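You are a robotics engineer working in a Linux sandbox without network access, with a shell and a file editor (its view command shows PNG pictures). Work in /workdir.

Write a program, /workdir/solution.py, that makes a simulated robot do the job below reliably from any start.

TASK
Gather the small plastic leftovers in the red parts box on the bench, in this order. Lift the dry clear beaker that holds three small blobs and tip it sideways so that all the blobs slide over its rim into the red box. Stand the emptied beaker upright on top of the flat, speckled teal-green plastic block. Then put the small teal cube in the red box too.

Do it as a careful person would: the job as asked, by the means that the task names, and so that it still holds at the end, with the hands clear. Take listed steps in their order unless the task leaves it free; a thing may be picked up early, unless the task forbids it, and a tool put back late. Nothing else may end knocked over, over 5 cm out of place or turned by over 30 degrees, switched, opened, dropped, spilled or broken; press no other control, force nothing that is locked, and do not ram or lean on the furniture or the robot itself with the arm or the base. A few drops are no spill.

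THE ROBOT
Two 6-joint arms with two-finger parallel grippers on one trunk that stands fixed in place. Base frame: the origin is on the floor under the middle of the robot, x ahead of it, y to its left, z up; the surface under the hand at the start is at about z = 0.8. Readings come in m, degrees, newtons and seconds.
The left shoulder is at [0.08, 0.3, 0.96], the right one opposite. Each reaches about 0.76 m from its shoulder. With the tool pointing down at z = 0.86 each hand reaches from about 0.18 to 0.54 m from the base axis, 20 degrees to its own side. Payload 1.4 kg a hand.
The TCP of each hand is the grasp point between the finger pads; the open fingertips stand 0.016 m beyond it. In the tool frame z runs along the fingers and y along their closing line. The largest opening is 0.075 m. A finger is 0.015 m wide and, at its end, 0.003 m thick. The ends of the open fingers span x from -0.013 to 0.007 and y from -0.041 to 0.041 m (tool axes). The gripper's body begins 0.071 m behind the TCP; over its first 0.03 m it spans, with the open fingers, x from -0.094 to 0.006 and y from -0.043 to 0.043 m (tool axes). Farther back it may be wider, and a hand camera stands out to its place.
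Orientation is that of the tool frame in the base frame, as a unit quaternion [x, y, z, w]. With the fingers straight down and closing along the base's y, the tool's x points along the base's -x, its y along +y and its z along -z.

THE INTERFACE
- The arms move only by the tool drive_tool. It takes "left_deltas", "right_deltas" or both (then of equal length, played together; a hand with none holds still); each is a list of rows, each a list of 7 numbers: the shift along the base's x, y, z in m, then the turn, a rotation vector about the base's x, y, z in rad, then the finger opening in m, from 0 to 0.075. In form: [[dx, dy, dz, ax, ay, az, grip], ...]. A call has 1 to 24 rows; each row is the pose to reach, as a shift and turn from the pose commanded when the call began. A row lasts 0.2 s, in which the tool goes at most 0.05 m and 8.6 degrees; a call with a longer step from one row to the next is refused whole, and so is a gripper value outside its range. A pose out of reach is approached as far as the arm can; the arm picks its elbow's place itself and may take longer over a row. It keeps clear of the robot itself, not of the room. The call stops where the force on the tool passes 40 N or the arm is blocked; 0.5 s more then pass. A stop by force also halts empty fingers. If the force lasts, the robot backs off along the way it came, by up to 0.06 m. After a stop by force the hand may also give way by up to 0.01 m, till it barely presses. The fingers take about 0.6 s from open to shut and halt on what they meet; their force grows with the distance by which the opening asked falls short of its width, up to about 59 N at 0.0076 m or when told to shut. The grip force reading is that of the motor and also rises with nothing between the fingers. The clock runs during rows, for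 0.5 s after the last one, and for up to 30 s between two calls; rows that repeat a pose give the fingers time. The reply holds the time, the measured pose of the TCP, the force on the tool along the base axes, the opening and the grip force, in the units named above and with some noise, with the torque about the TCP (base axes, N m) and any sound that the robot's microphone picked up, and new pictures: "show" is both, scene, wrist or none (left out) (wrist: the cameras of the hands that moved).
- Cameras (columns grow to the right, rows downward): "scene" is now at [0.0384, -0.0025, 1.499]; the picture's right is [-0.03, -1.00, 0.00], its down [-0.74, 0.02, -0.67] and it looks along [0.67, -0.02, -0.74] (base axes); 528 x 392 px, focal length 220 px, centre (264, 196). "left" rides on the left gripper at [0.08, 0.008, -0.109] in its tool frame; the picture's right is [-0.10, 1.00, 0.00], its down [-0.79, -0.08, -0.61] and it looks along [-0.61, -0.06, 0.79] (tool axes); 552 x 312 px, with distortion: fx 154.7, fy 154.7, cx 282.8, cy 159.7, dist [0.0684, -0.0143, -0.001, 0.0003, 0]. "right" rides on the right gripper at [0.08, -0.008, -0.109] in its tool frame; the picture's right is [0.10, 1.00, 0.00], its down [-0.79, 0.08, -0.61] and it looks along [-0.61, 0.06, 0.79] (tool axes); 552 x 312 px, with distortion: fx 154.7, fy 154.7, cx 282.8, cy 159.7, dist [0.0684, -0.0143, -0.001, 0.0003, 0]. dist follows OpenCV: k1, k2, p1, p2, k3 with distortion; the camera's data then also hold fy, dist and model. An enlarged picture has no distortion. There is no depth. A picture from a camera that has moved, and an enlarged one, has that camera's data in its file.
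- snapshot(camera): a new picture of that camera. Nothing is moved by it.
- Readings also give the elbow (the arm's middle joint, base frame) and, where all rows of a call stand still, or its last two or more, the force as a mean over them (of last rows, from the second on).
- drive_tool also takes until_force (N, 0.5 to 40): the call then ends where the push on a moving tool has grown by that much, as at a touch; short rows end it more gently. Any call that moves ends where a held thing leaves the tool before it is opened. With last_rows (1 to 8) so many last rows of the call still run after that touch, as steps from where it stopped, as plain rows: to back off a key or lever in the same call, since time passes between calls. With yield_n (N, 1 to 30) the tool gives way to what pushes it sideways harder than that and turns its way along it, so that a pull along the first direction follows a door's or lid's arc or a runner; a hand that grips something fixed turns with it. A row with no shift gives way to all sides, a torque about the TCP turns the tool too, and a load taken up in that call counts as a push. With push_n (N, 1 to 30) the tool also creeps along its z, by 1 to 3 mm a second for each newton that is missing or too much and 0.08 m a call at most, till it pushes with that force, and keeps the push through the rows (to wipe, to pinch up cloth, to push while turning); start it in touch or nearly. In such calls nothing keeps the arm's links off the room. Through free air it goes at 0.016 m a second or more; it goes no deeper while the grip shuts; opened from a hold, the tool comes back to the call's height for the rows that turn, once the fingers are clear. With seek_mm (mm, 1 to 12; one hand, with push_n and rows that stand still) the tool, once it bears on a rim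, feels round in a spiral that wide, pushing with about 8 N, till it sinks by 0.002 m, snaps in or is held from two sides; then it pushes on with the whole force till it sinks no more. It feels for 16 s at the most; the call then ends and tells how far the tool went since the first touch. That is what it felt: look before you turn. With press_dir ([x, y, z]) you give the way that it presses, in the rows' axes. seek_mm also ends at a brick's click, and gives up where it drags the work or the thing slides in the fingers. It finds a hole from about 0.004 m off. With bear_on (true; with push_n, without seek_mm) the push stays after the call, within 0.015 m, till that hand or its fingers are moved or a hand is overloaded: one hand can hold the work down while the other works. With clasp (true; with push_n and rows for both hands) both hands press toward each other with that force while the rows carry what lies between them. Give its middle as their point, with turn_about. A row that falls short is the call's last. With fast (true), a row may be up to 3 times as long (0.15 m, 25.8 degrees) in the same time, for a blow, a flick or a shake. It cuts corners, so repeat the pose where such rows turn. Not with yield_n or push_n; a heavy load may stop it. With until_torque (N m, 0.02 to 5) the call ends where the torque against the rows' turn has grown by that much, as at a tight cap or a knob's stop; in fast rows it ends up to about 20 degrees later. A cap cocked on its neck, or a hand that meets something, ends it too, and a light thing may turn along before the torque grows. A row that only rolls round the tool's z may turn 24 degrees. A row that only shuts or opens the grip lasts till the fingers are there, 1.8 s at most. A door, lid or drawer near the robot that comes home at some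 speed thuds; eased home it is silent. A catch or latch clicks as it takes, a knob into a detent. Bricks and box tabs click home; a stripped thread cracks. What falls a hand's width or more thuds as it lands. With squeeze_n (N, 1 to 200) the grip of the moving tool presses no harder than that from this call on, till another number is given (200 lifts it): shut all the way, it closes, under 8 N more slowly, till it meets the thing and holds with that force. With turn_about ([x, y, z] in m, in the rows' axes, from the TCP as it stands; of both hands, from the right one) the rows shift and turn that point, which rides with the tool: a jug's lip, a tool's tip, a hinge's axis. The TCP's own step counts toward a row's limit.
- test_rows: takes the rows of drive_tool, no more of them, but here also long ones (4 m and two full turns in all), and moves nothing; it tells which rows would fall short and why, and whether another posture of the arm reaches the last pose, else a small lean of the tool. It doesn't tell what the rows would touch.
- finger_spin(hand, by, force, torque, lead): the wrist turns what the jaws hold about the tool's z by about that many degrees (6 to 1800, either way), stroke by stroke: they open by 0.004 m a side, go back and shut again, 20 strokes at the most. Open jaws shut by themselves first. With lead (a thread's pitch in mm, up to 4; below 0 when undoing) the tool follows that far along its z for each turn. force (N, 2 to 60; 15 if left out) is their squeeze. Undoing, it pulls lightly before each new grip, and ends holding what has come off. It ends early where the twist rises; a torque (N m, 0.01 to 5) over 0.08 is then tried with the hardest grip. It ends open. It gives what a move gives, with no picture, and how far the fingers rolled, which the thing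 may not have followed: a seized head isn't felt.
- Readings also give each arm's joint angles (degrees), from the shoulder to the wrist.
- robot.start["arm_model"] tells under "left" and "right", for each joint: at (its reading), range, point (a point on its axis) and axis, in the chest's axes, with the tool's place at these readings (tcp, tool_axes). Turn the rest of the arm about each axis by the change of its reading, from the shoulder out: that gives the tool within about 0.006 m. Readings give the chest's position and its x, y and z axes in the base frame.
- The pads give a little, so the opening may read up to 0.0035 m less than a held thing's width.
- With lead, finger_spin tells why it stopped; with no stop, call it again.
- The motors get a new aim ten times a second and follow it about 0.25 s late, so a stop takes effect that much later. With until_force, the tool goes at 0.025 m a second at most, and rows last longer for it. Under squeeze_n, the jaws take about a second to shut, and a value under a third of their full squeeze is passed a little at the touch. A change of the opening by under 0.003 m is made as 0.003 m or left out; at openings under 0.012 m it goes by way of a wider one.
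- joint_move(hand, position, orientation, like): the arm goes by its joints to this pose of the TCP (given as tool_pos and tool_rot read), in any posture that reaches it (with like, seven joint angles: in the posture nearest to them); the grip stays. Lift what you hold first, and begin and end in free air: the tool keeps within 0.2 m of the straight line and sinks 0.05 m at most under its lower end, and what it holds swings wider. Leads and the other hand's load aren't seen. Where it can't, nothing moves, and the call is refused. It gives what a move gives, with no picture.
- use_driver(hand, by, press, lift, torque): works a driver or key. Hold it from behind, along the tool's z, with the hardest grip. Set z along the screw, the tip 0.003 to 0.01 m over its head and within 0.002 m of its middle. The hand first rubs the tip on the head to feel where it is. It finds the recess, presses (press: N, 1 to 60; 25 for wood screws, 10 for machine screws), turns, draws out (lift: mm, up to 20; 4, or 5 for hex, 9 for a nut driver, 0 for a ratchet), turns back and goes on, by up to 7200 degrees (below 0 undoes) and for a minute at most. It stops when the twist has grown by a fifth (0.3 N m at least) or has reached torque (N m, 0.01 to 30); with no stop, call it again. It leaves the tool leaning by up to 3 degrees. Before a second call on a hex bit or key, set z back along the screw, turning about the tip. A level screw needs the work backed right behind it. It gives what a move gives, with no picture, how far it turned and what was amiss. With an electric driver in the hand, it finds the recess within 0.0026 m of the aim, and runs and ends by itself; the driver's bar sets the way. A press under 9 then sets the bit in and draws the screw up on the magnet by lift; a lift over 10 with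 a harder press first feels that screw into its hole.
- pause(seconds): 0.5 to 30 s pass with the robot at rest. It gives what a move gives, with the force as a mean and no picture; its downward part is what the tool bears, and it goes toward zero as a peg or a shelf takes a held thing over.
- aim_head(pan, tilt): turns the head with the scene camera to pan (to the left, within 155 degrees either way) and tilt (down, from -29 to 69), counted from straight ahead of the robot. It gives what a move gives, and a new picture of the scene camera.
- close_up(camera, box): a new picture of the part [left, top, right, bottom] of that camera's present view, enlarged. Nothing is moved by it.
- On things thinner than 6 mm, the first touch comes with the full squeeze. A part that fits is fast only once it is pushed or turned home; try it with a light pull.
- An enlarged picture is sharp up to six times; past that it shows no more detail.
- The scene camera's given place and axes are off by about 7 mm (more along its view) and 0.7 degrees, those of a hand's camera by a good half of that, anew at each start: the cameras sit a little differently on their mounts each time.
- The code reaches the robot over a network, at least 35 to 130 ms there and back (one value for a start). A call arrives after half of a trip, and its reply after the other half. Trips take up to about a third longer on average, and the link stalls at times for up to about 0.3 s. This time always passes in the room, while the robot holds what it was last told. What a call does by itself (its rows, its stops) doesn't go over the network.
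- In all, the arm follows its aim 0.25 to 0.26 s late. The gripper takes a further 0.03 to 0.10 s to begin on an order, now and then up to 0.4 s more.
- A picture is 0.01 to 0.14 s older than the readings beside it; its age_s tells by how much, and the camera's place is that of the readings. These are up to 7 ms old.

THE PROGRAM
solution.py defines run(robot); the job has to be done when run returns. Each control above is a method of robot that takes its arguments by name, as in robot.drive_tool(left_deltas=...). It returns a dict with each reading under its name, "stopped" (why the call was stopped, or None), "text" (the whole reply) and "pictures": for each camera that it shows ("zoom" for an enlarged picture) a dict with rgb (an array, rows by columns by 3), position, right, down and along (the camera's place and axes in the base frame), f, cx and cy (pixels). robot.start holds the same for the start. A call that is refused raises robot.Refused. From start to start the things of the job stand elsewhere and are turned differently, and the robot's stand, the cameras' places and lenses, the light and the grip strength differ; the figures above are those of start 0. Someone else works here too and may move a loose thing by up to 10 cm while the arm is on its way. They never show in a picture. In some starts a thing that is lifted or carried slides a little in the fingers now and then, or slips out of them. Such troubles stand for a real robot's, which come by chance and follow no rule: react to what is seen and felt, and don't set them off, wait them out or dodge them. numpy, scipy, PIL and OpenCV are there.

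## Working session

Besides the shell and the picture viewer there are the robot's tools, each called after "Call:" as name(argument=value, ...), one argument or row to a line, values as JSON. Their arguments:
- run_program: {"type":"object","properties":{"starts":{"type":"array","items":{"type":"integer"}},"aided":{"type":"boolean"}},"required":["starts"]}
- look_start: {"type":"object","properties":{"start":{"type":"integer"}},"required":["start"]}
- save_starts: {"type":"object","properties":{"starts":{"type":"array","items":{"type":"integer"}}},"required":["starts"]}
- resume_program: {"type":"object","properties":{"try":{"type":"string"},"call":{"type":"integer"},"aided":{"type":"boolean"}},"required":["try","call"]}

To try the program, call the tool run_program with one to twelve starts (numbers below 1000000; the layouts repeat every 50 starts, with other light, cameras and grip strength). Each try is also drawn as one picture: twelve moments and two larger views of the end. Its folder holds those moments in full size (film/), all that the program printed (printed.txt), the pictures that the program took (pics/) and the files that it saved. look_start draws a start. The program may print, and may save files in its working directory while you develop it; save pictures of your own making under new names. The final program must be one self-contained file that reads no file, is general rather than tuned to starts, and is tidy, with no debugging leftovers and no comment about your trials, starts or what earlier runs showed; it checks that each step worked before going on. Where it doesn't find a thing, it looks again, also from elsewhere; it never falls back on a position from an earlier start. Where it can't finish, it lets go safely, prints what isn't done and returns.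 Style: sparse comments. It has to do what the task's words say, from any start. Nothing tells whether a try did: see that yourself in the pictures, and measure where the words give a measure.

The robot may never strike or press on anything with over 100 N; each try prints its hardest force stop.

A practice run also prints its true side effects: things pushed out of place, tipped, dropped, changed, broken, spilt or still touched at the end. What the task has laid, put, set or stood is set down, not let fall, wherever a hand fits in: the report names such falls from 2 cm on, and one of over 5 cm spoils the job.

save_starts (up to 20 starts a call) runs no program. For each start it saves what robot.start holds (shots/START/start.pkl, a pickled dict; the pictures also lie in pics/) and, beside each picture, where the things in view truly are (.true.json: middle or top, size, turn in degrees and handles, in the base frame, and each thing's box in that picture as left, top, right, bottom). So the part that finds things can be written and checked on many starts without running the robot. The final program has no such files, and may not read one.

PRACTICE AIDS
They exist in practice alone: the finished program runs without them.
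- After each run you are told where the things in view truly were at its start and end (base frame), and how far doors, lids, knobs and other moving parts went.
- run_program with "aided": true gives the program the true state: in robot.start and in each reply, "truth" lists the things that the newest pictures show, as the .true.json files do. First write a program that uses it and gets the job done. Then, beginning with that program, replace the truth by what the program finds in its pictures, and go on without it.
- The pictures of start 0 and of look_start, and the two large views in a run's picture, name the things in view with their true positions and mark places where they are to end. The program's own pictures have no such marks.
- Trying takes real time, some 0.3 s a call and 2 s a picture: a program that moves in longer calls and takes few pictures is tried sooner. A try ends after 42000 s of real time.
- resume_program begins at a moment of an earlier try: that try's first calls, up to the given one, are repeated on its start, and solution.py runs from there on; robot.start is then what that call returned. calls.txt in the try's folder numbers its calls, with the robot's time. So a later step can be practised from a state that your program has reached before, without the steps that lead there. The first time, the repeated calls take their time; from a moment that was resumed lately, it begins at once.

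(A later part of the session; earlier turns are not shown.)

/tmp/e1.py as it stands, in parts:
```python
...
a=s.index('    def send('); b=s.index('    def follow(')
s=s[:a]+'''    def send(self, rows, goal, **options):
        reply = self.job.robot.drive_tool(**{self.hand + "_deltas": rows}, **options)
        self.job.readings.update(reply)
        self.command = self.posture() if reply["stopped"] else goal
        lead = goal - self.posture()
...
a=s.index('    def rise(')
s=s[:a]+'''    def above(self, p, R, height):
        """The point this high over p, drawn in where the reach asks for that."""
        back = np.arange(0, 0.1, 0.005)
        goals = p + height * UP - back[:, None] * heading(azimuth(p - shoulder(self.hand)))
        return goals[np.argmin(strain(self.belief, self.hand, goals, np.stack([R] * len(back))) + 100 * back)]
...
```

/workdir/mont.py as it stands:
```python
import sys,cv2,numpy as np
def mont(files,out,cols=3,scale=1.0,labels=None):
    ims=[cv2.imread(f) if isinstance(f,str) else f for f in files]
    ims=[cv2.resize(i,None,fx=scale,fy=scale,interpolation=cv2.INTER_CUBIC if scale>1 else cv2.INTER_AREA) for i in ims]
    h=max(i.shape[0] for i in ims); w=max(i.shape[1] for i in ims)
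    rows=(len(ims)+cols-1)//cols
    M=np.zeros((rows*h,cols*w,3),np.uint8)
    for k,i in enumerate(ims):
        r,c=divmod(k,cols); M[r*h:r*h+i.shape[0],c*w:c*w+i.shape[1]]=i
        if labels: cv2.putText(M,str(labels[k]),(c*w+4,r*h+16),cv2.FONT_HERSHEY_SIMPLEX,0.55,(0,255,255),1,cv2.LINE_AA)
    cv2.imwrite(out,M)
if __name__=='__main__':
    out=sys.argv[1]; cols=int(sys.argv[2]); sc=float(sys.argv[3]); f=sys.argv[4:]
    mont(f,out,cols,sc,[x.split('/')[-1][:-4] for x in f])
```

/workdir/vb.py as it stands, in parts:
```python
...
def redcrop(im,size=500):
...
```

View /workdir/v/b1.png

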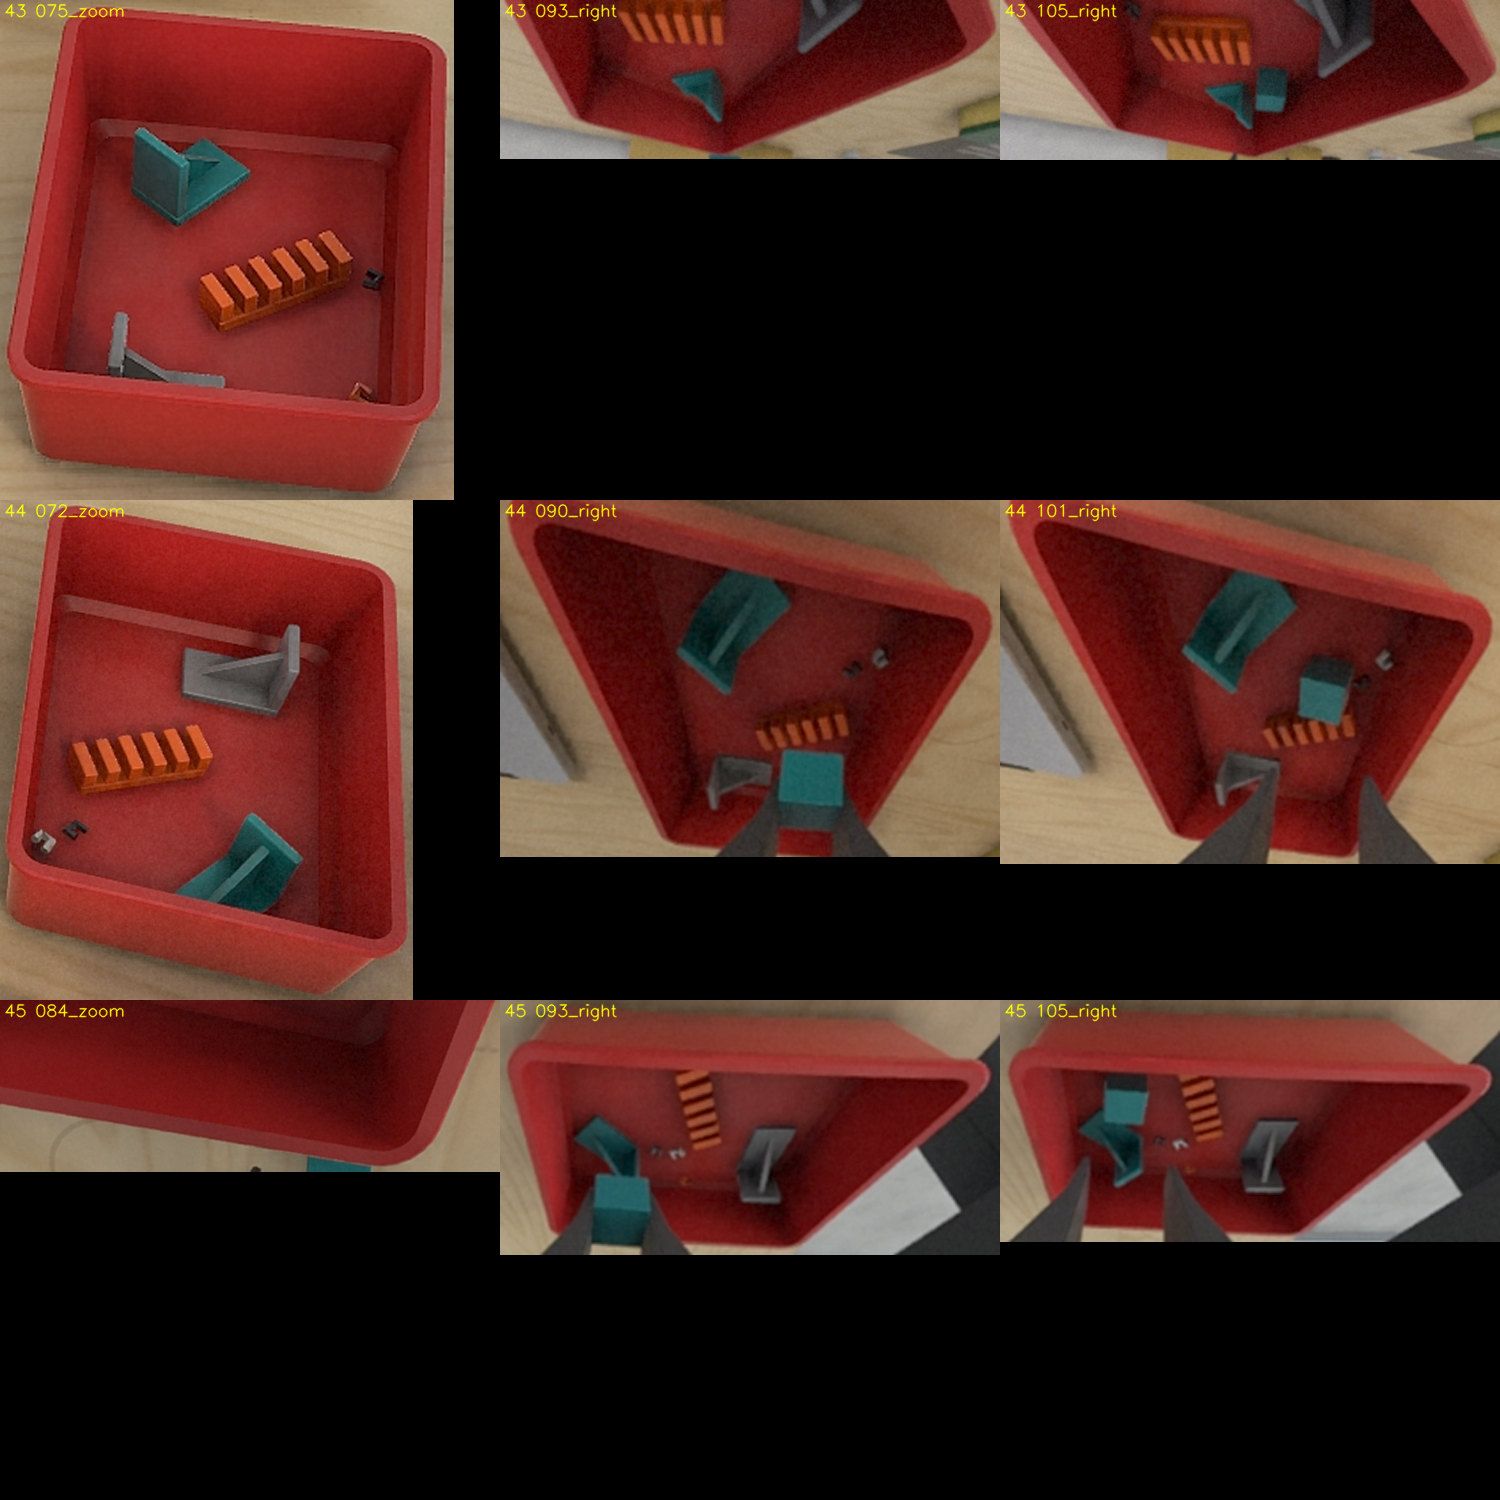

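View /workdir/v/b2.png

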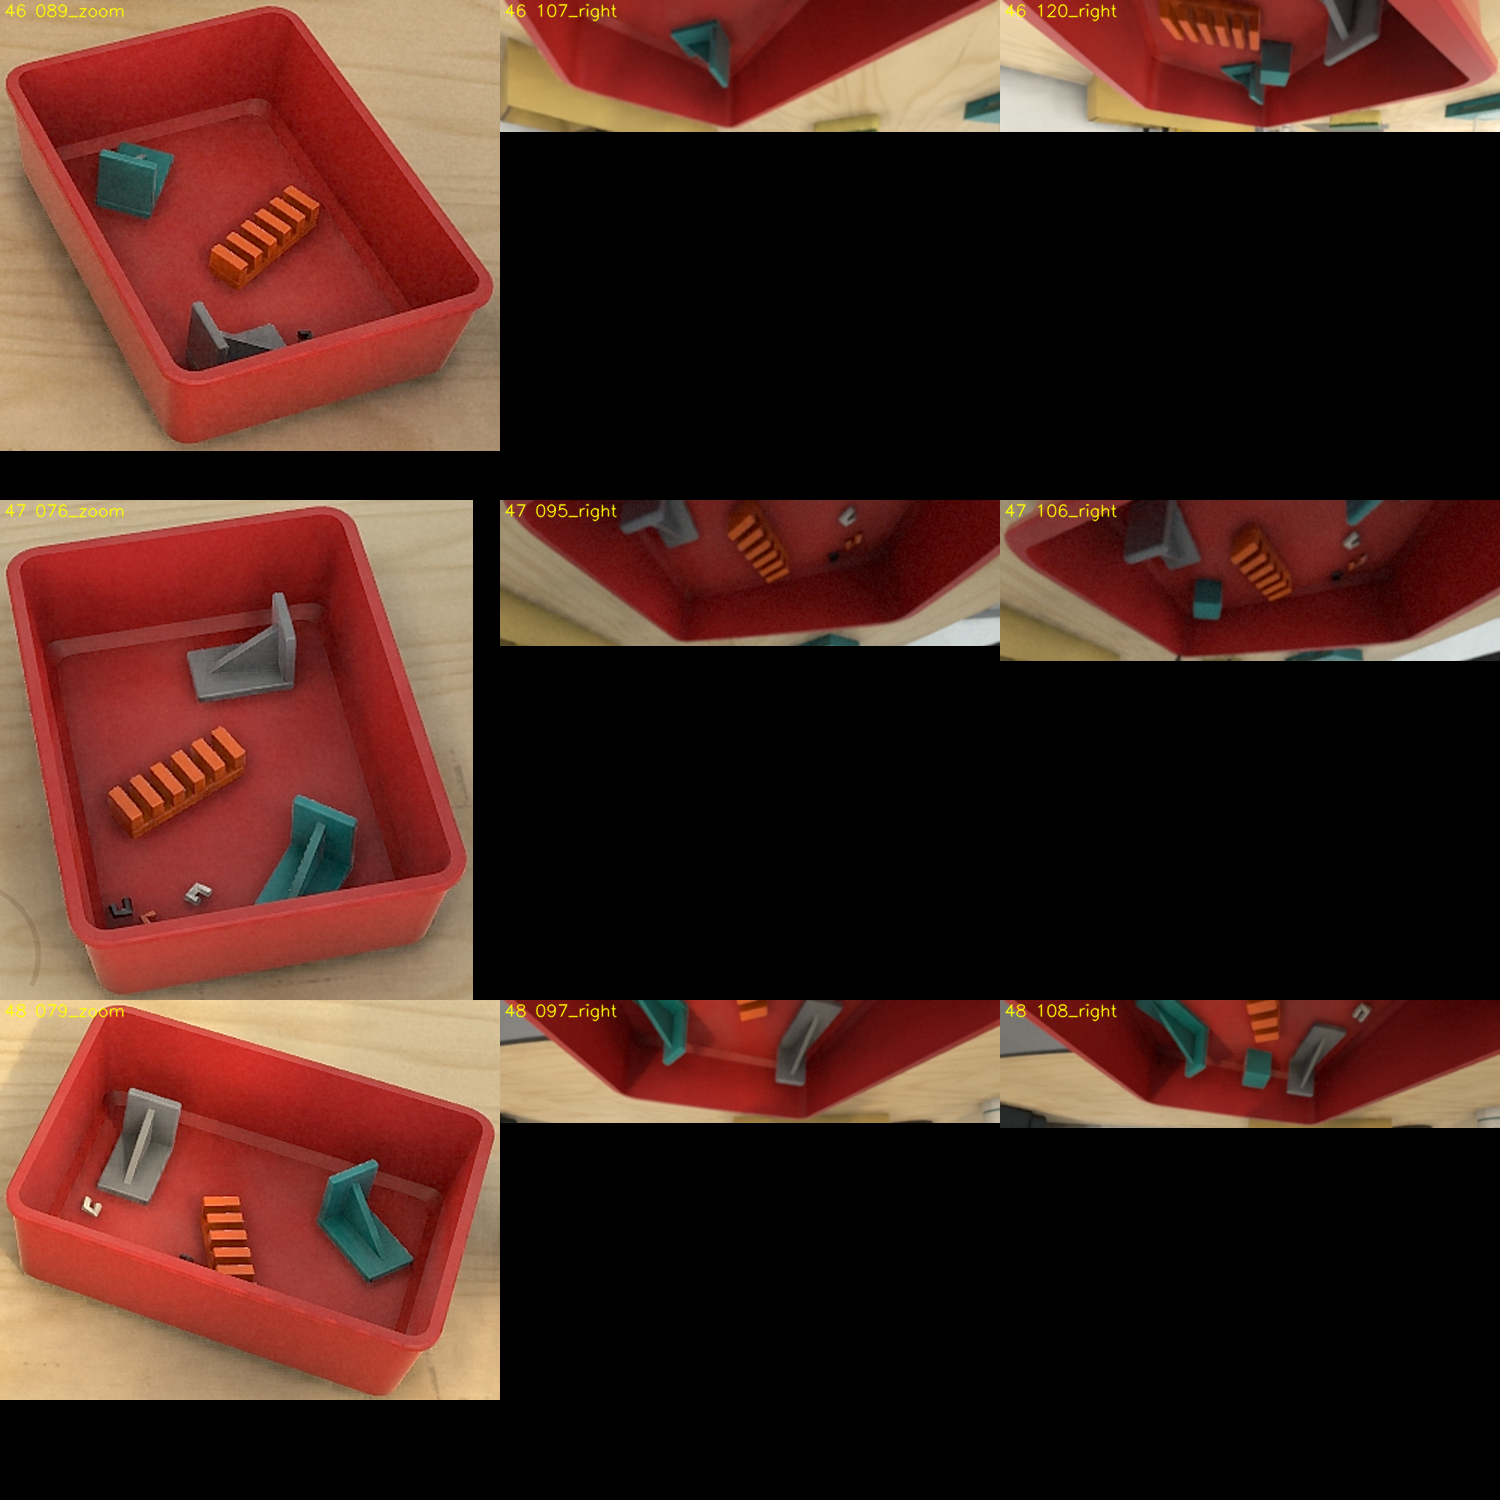

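View /workdir/v/b3.png

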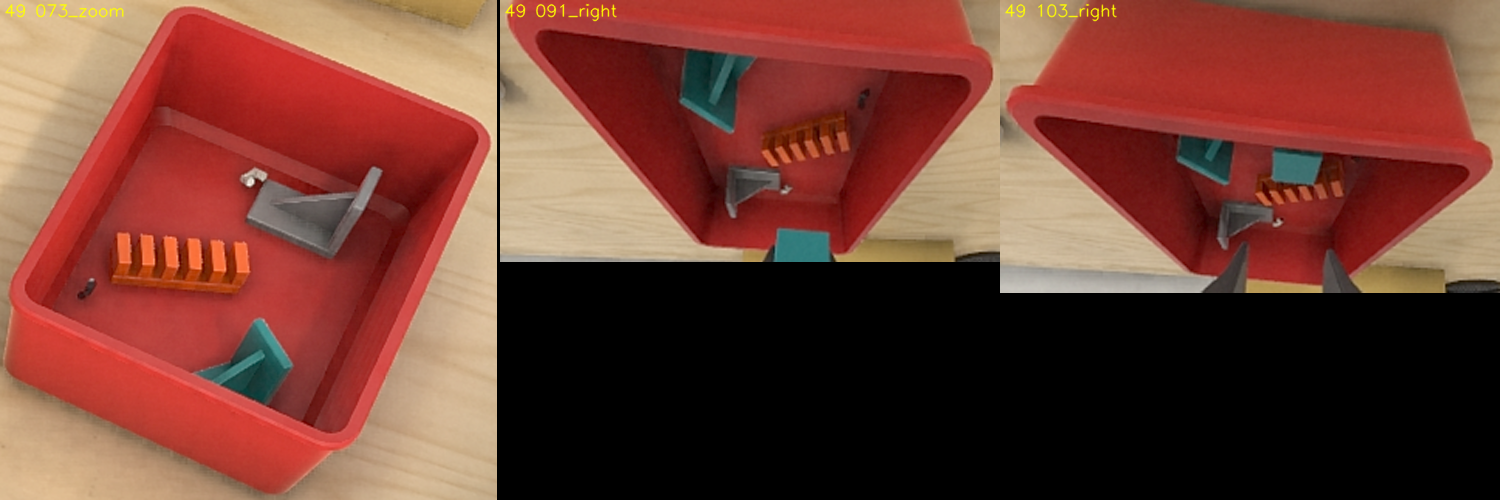

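```bash
cd /workdir; cat > vb2.py <<'E'
import sys,glob,cv2,numpy as np
from mont import mont
exec(open('vb.py').read().split('ims=[]')[0].split('from mont import mont')[1])
ims=[];lab=[]
for s in sys.argv[1:]:
    f=sorted(glob.glob(f'runs/038_start{s}/pics/*.png'))
    f=[x for x in f if int(x.split('/')[-1][:3])>=44]
    for x in f:
        im=cv2.imread(x)
        hsv=cv2.cvtColor(im,cv2.COLOR_BGR2HSV)
        r=((((hsv[...,0]<7)|(hsv[...,0]>172))&(hsv[...,1]>130)).mean())
        if r>0.012:
            ims.append(redcrop(im,380)); lab.append(s+' '+x.split('/')[-1][:-4])
mont(ims,'v/a.png',4,1.0,lab)
E
python vb2.py 43; cp v/a.png v/b1.png; python vb2.py 44; cp v/a.png v/b2.png
```

```text
(no output)
```

View /workdir/v/b1.png

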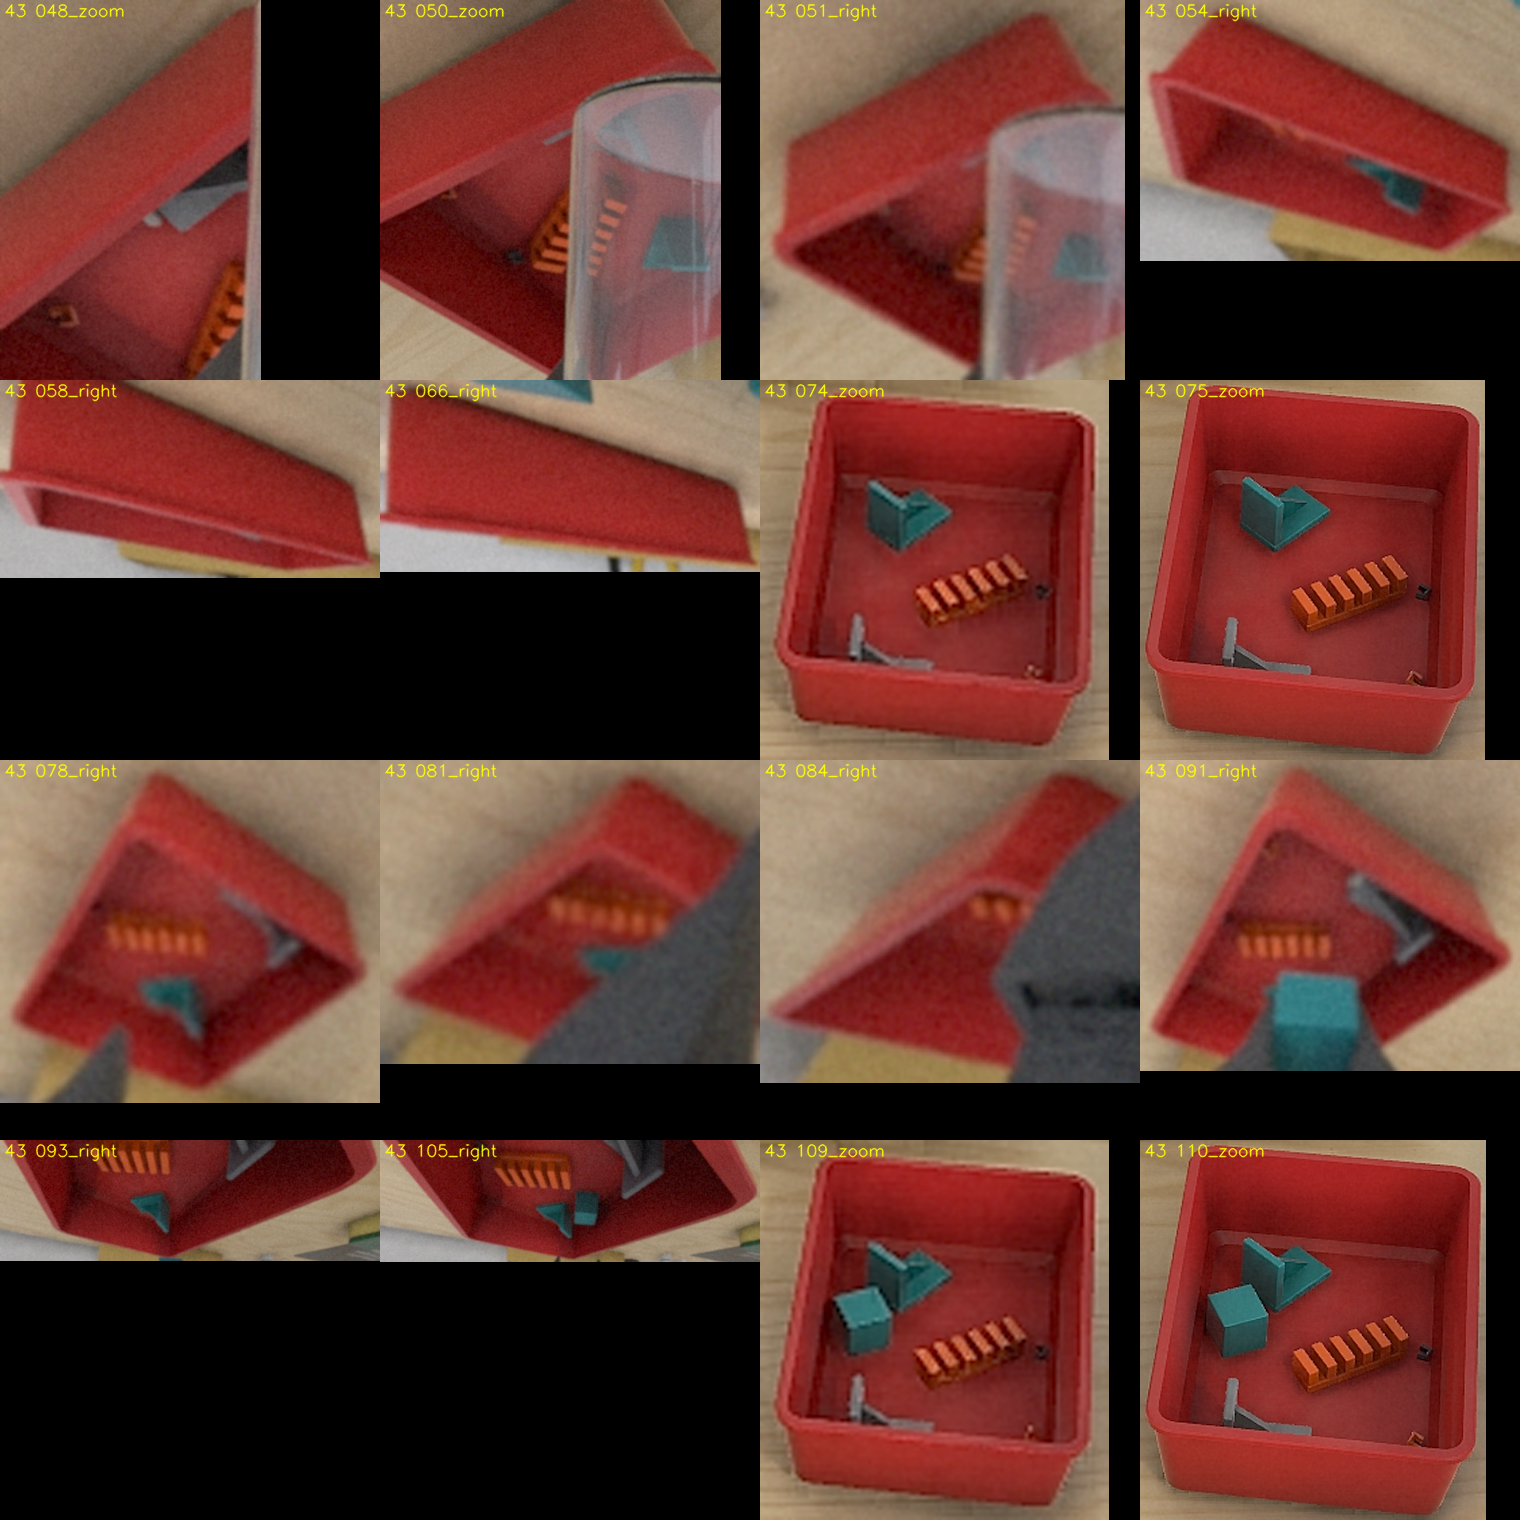

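View /workdir/v/b2.png

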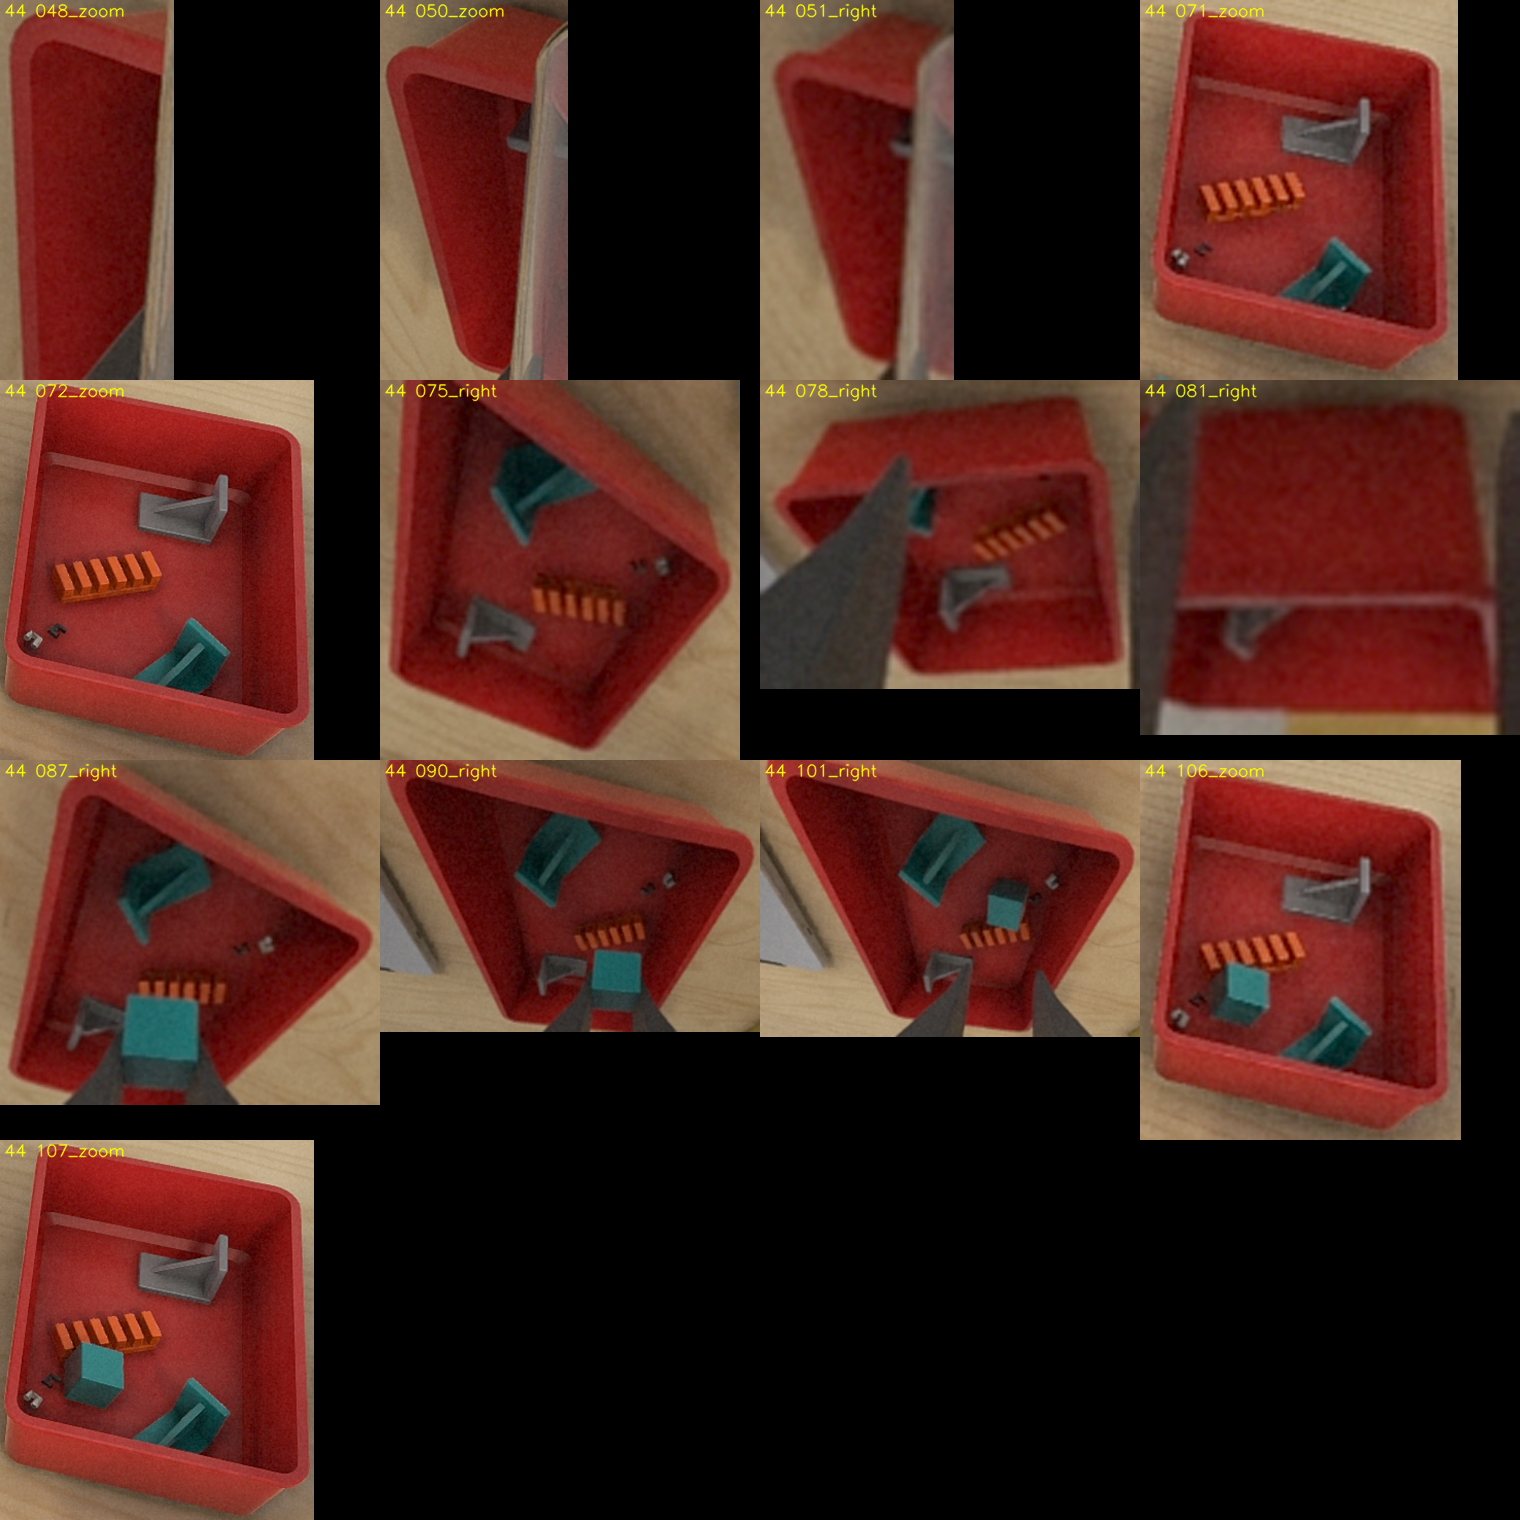

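```bash
cd /workdir; python vb2.py 46; cp v/a.png v/b1.png; python vb2.py 48; cp v/a.png v/b2.png; python vb2.py 49; cp v/a.png v/b3.png; for s in 43 44 46 48 49; do tail -2 runs/038_start$s/calls.txt | cut -c1-150; done; cat build.sh; ls src
```

```text
88 165.1 s close_up
89 165.3 s close_up
86 174.5 s close_up
87 174.7 s close_up
101 178.7 s close_up
102 178.8 s close_up
91 170.7 s close_up
92 170.8 s close_up
87 169.4 s close_up
88 169.5 s close_up
#!/bin/bash
# build.sh final | dbg | <experiment file>
cd /workdir
case "$1" in
 final) cat src/[a-y]_*.py > solution.py;;
 dbg) cat src/[a-y]_*.py dbg.py > solution.py;;
 *) cat src/[a-y]_*.py "$1" dbg.py > solution.py;;
esac
python -m py_compile solution.py && wc -l solution.py
a_kin.py
b_vision.py
c_belief.py
d_plan.py
e_arm.py
f_job.py
```

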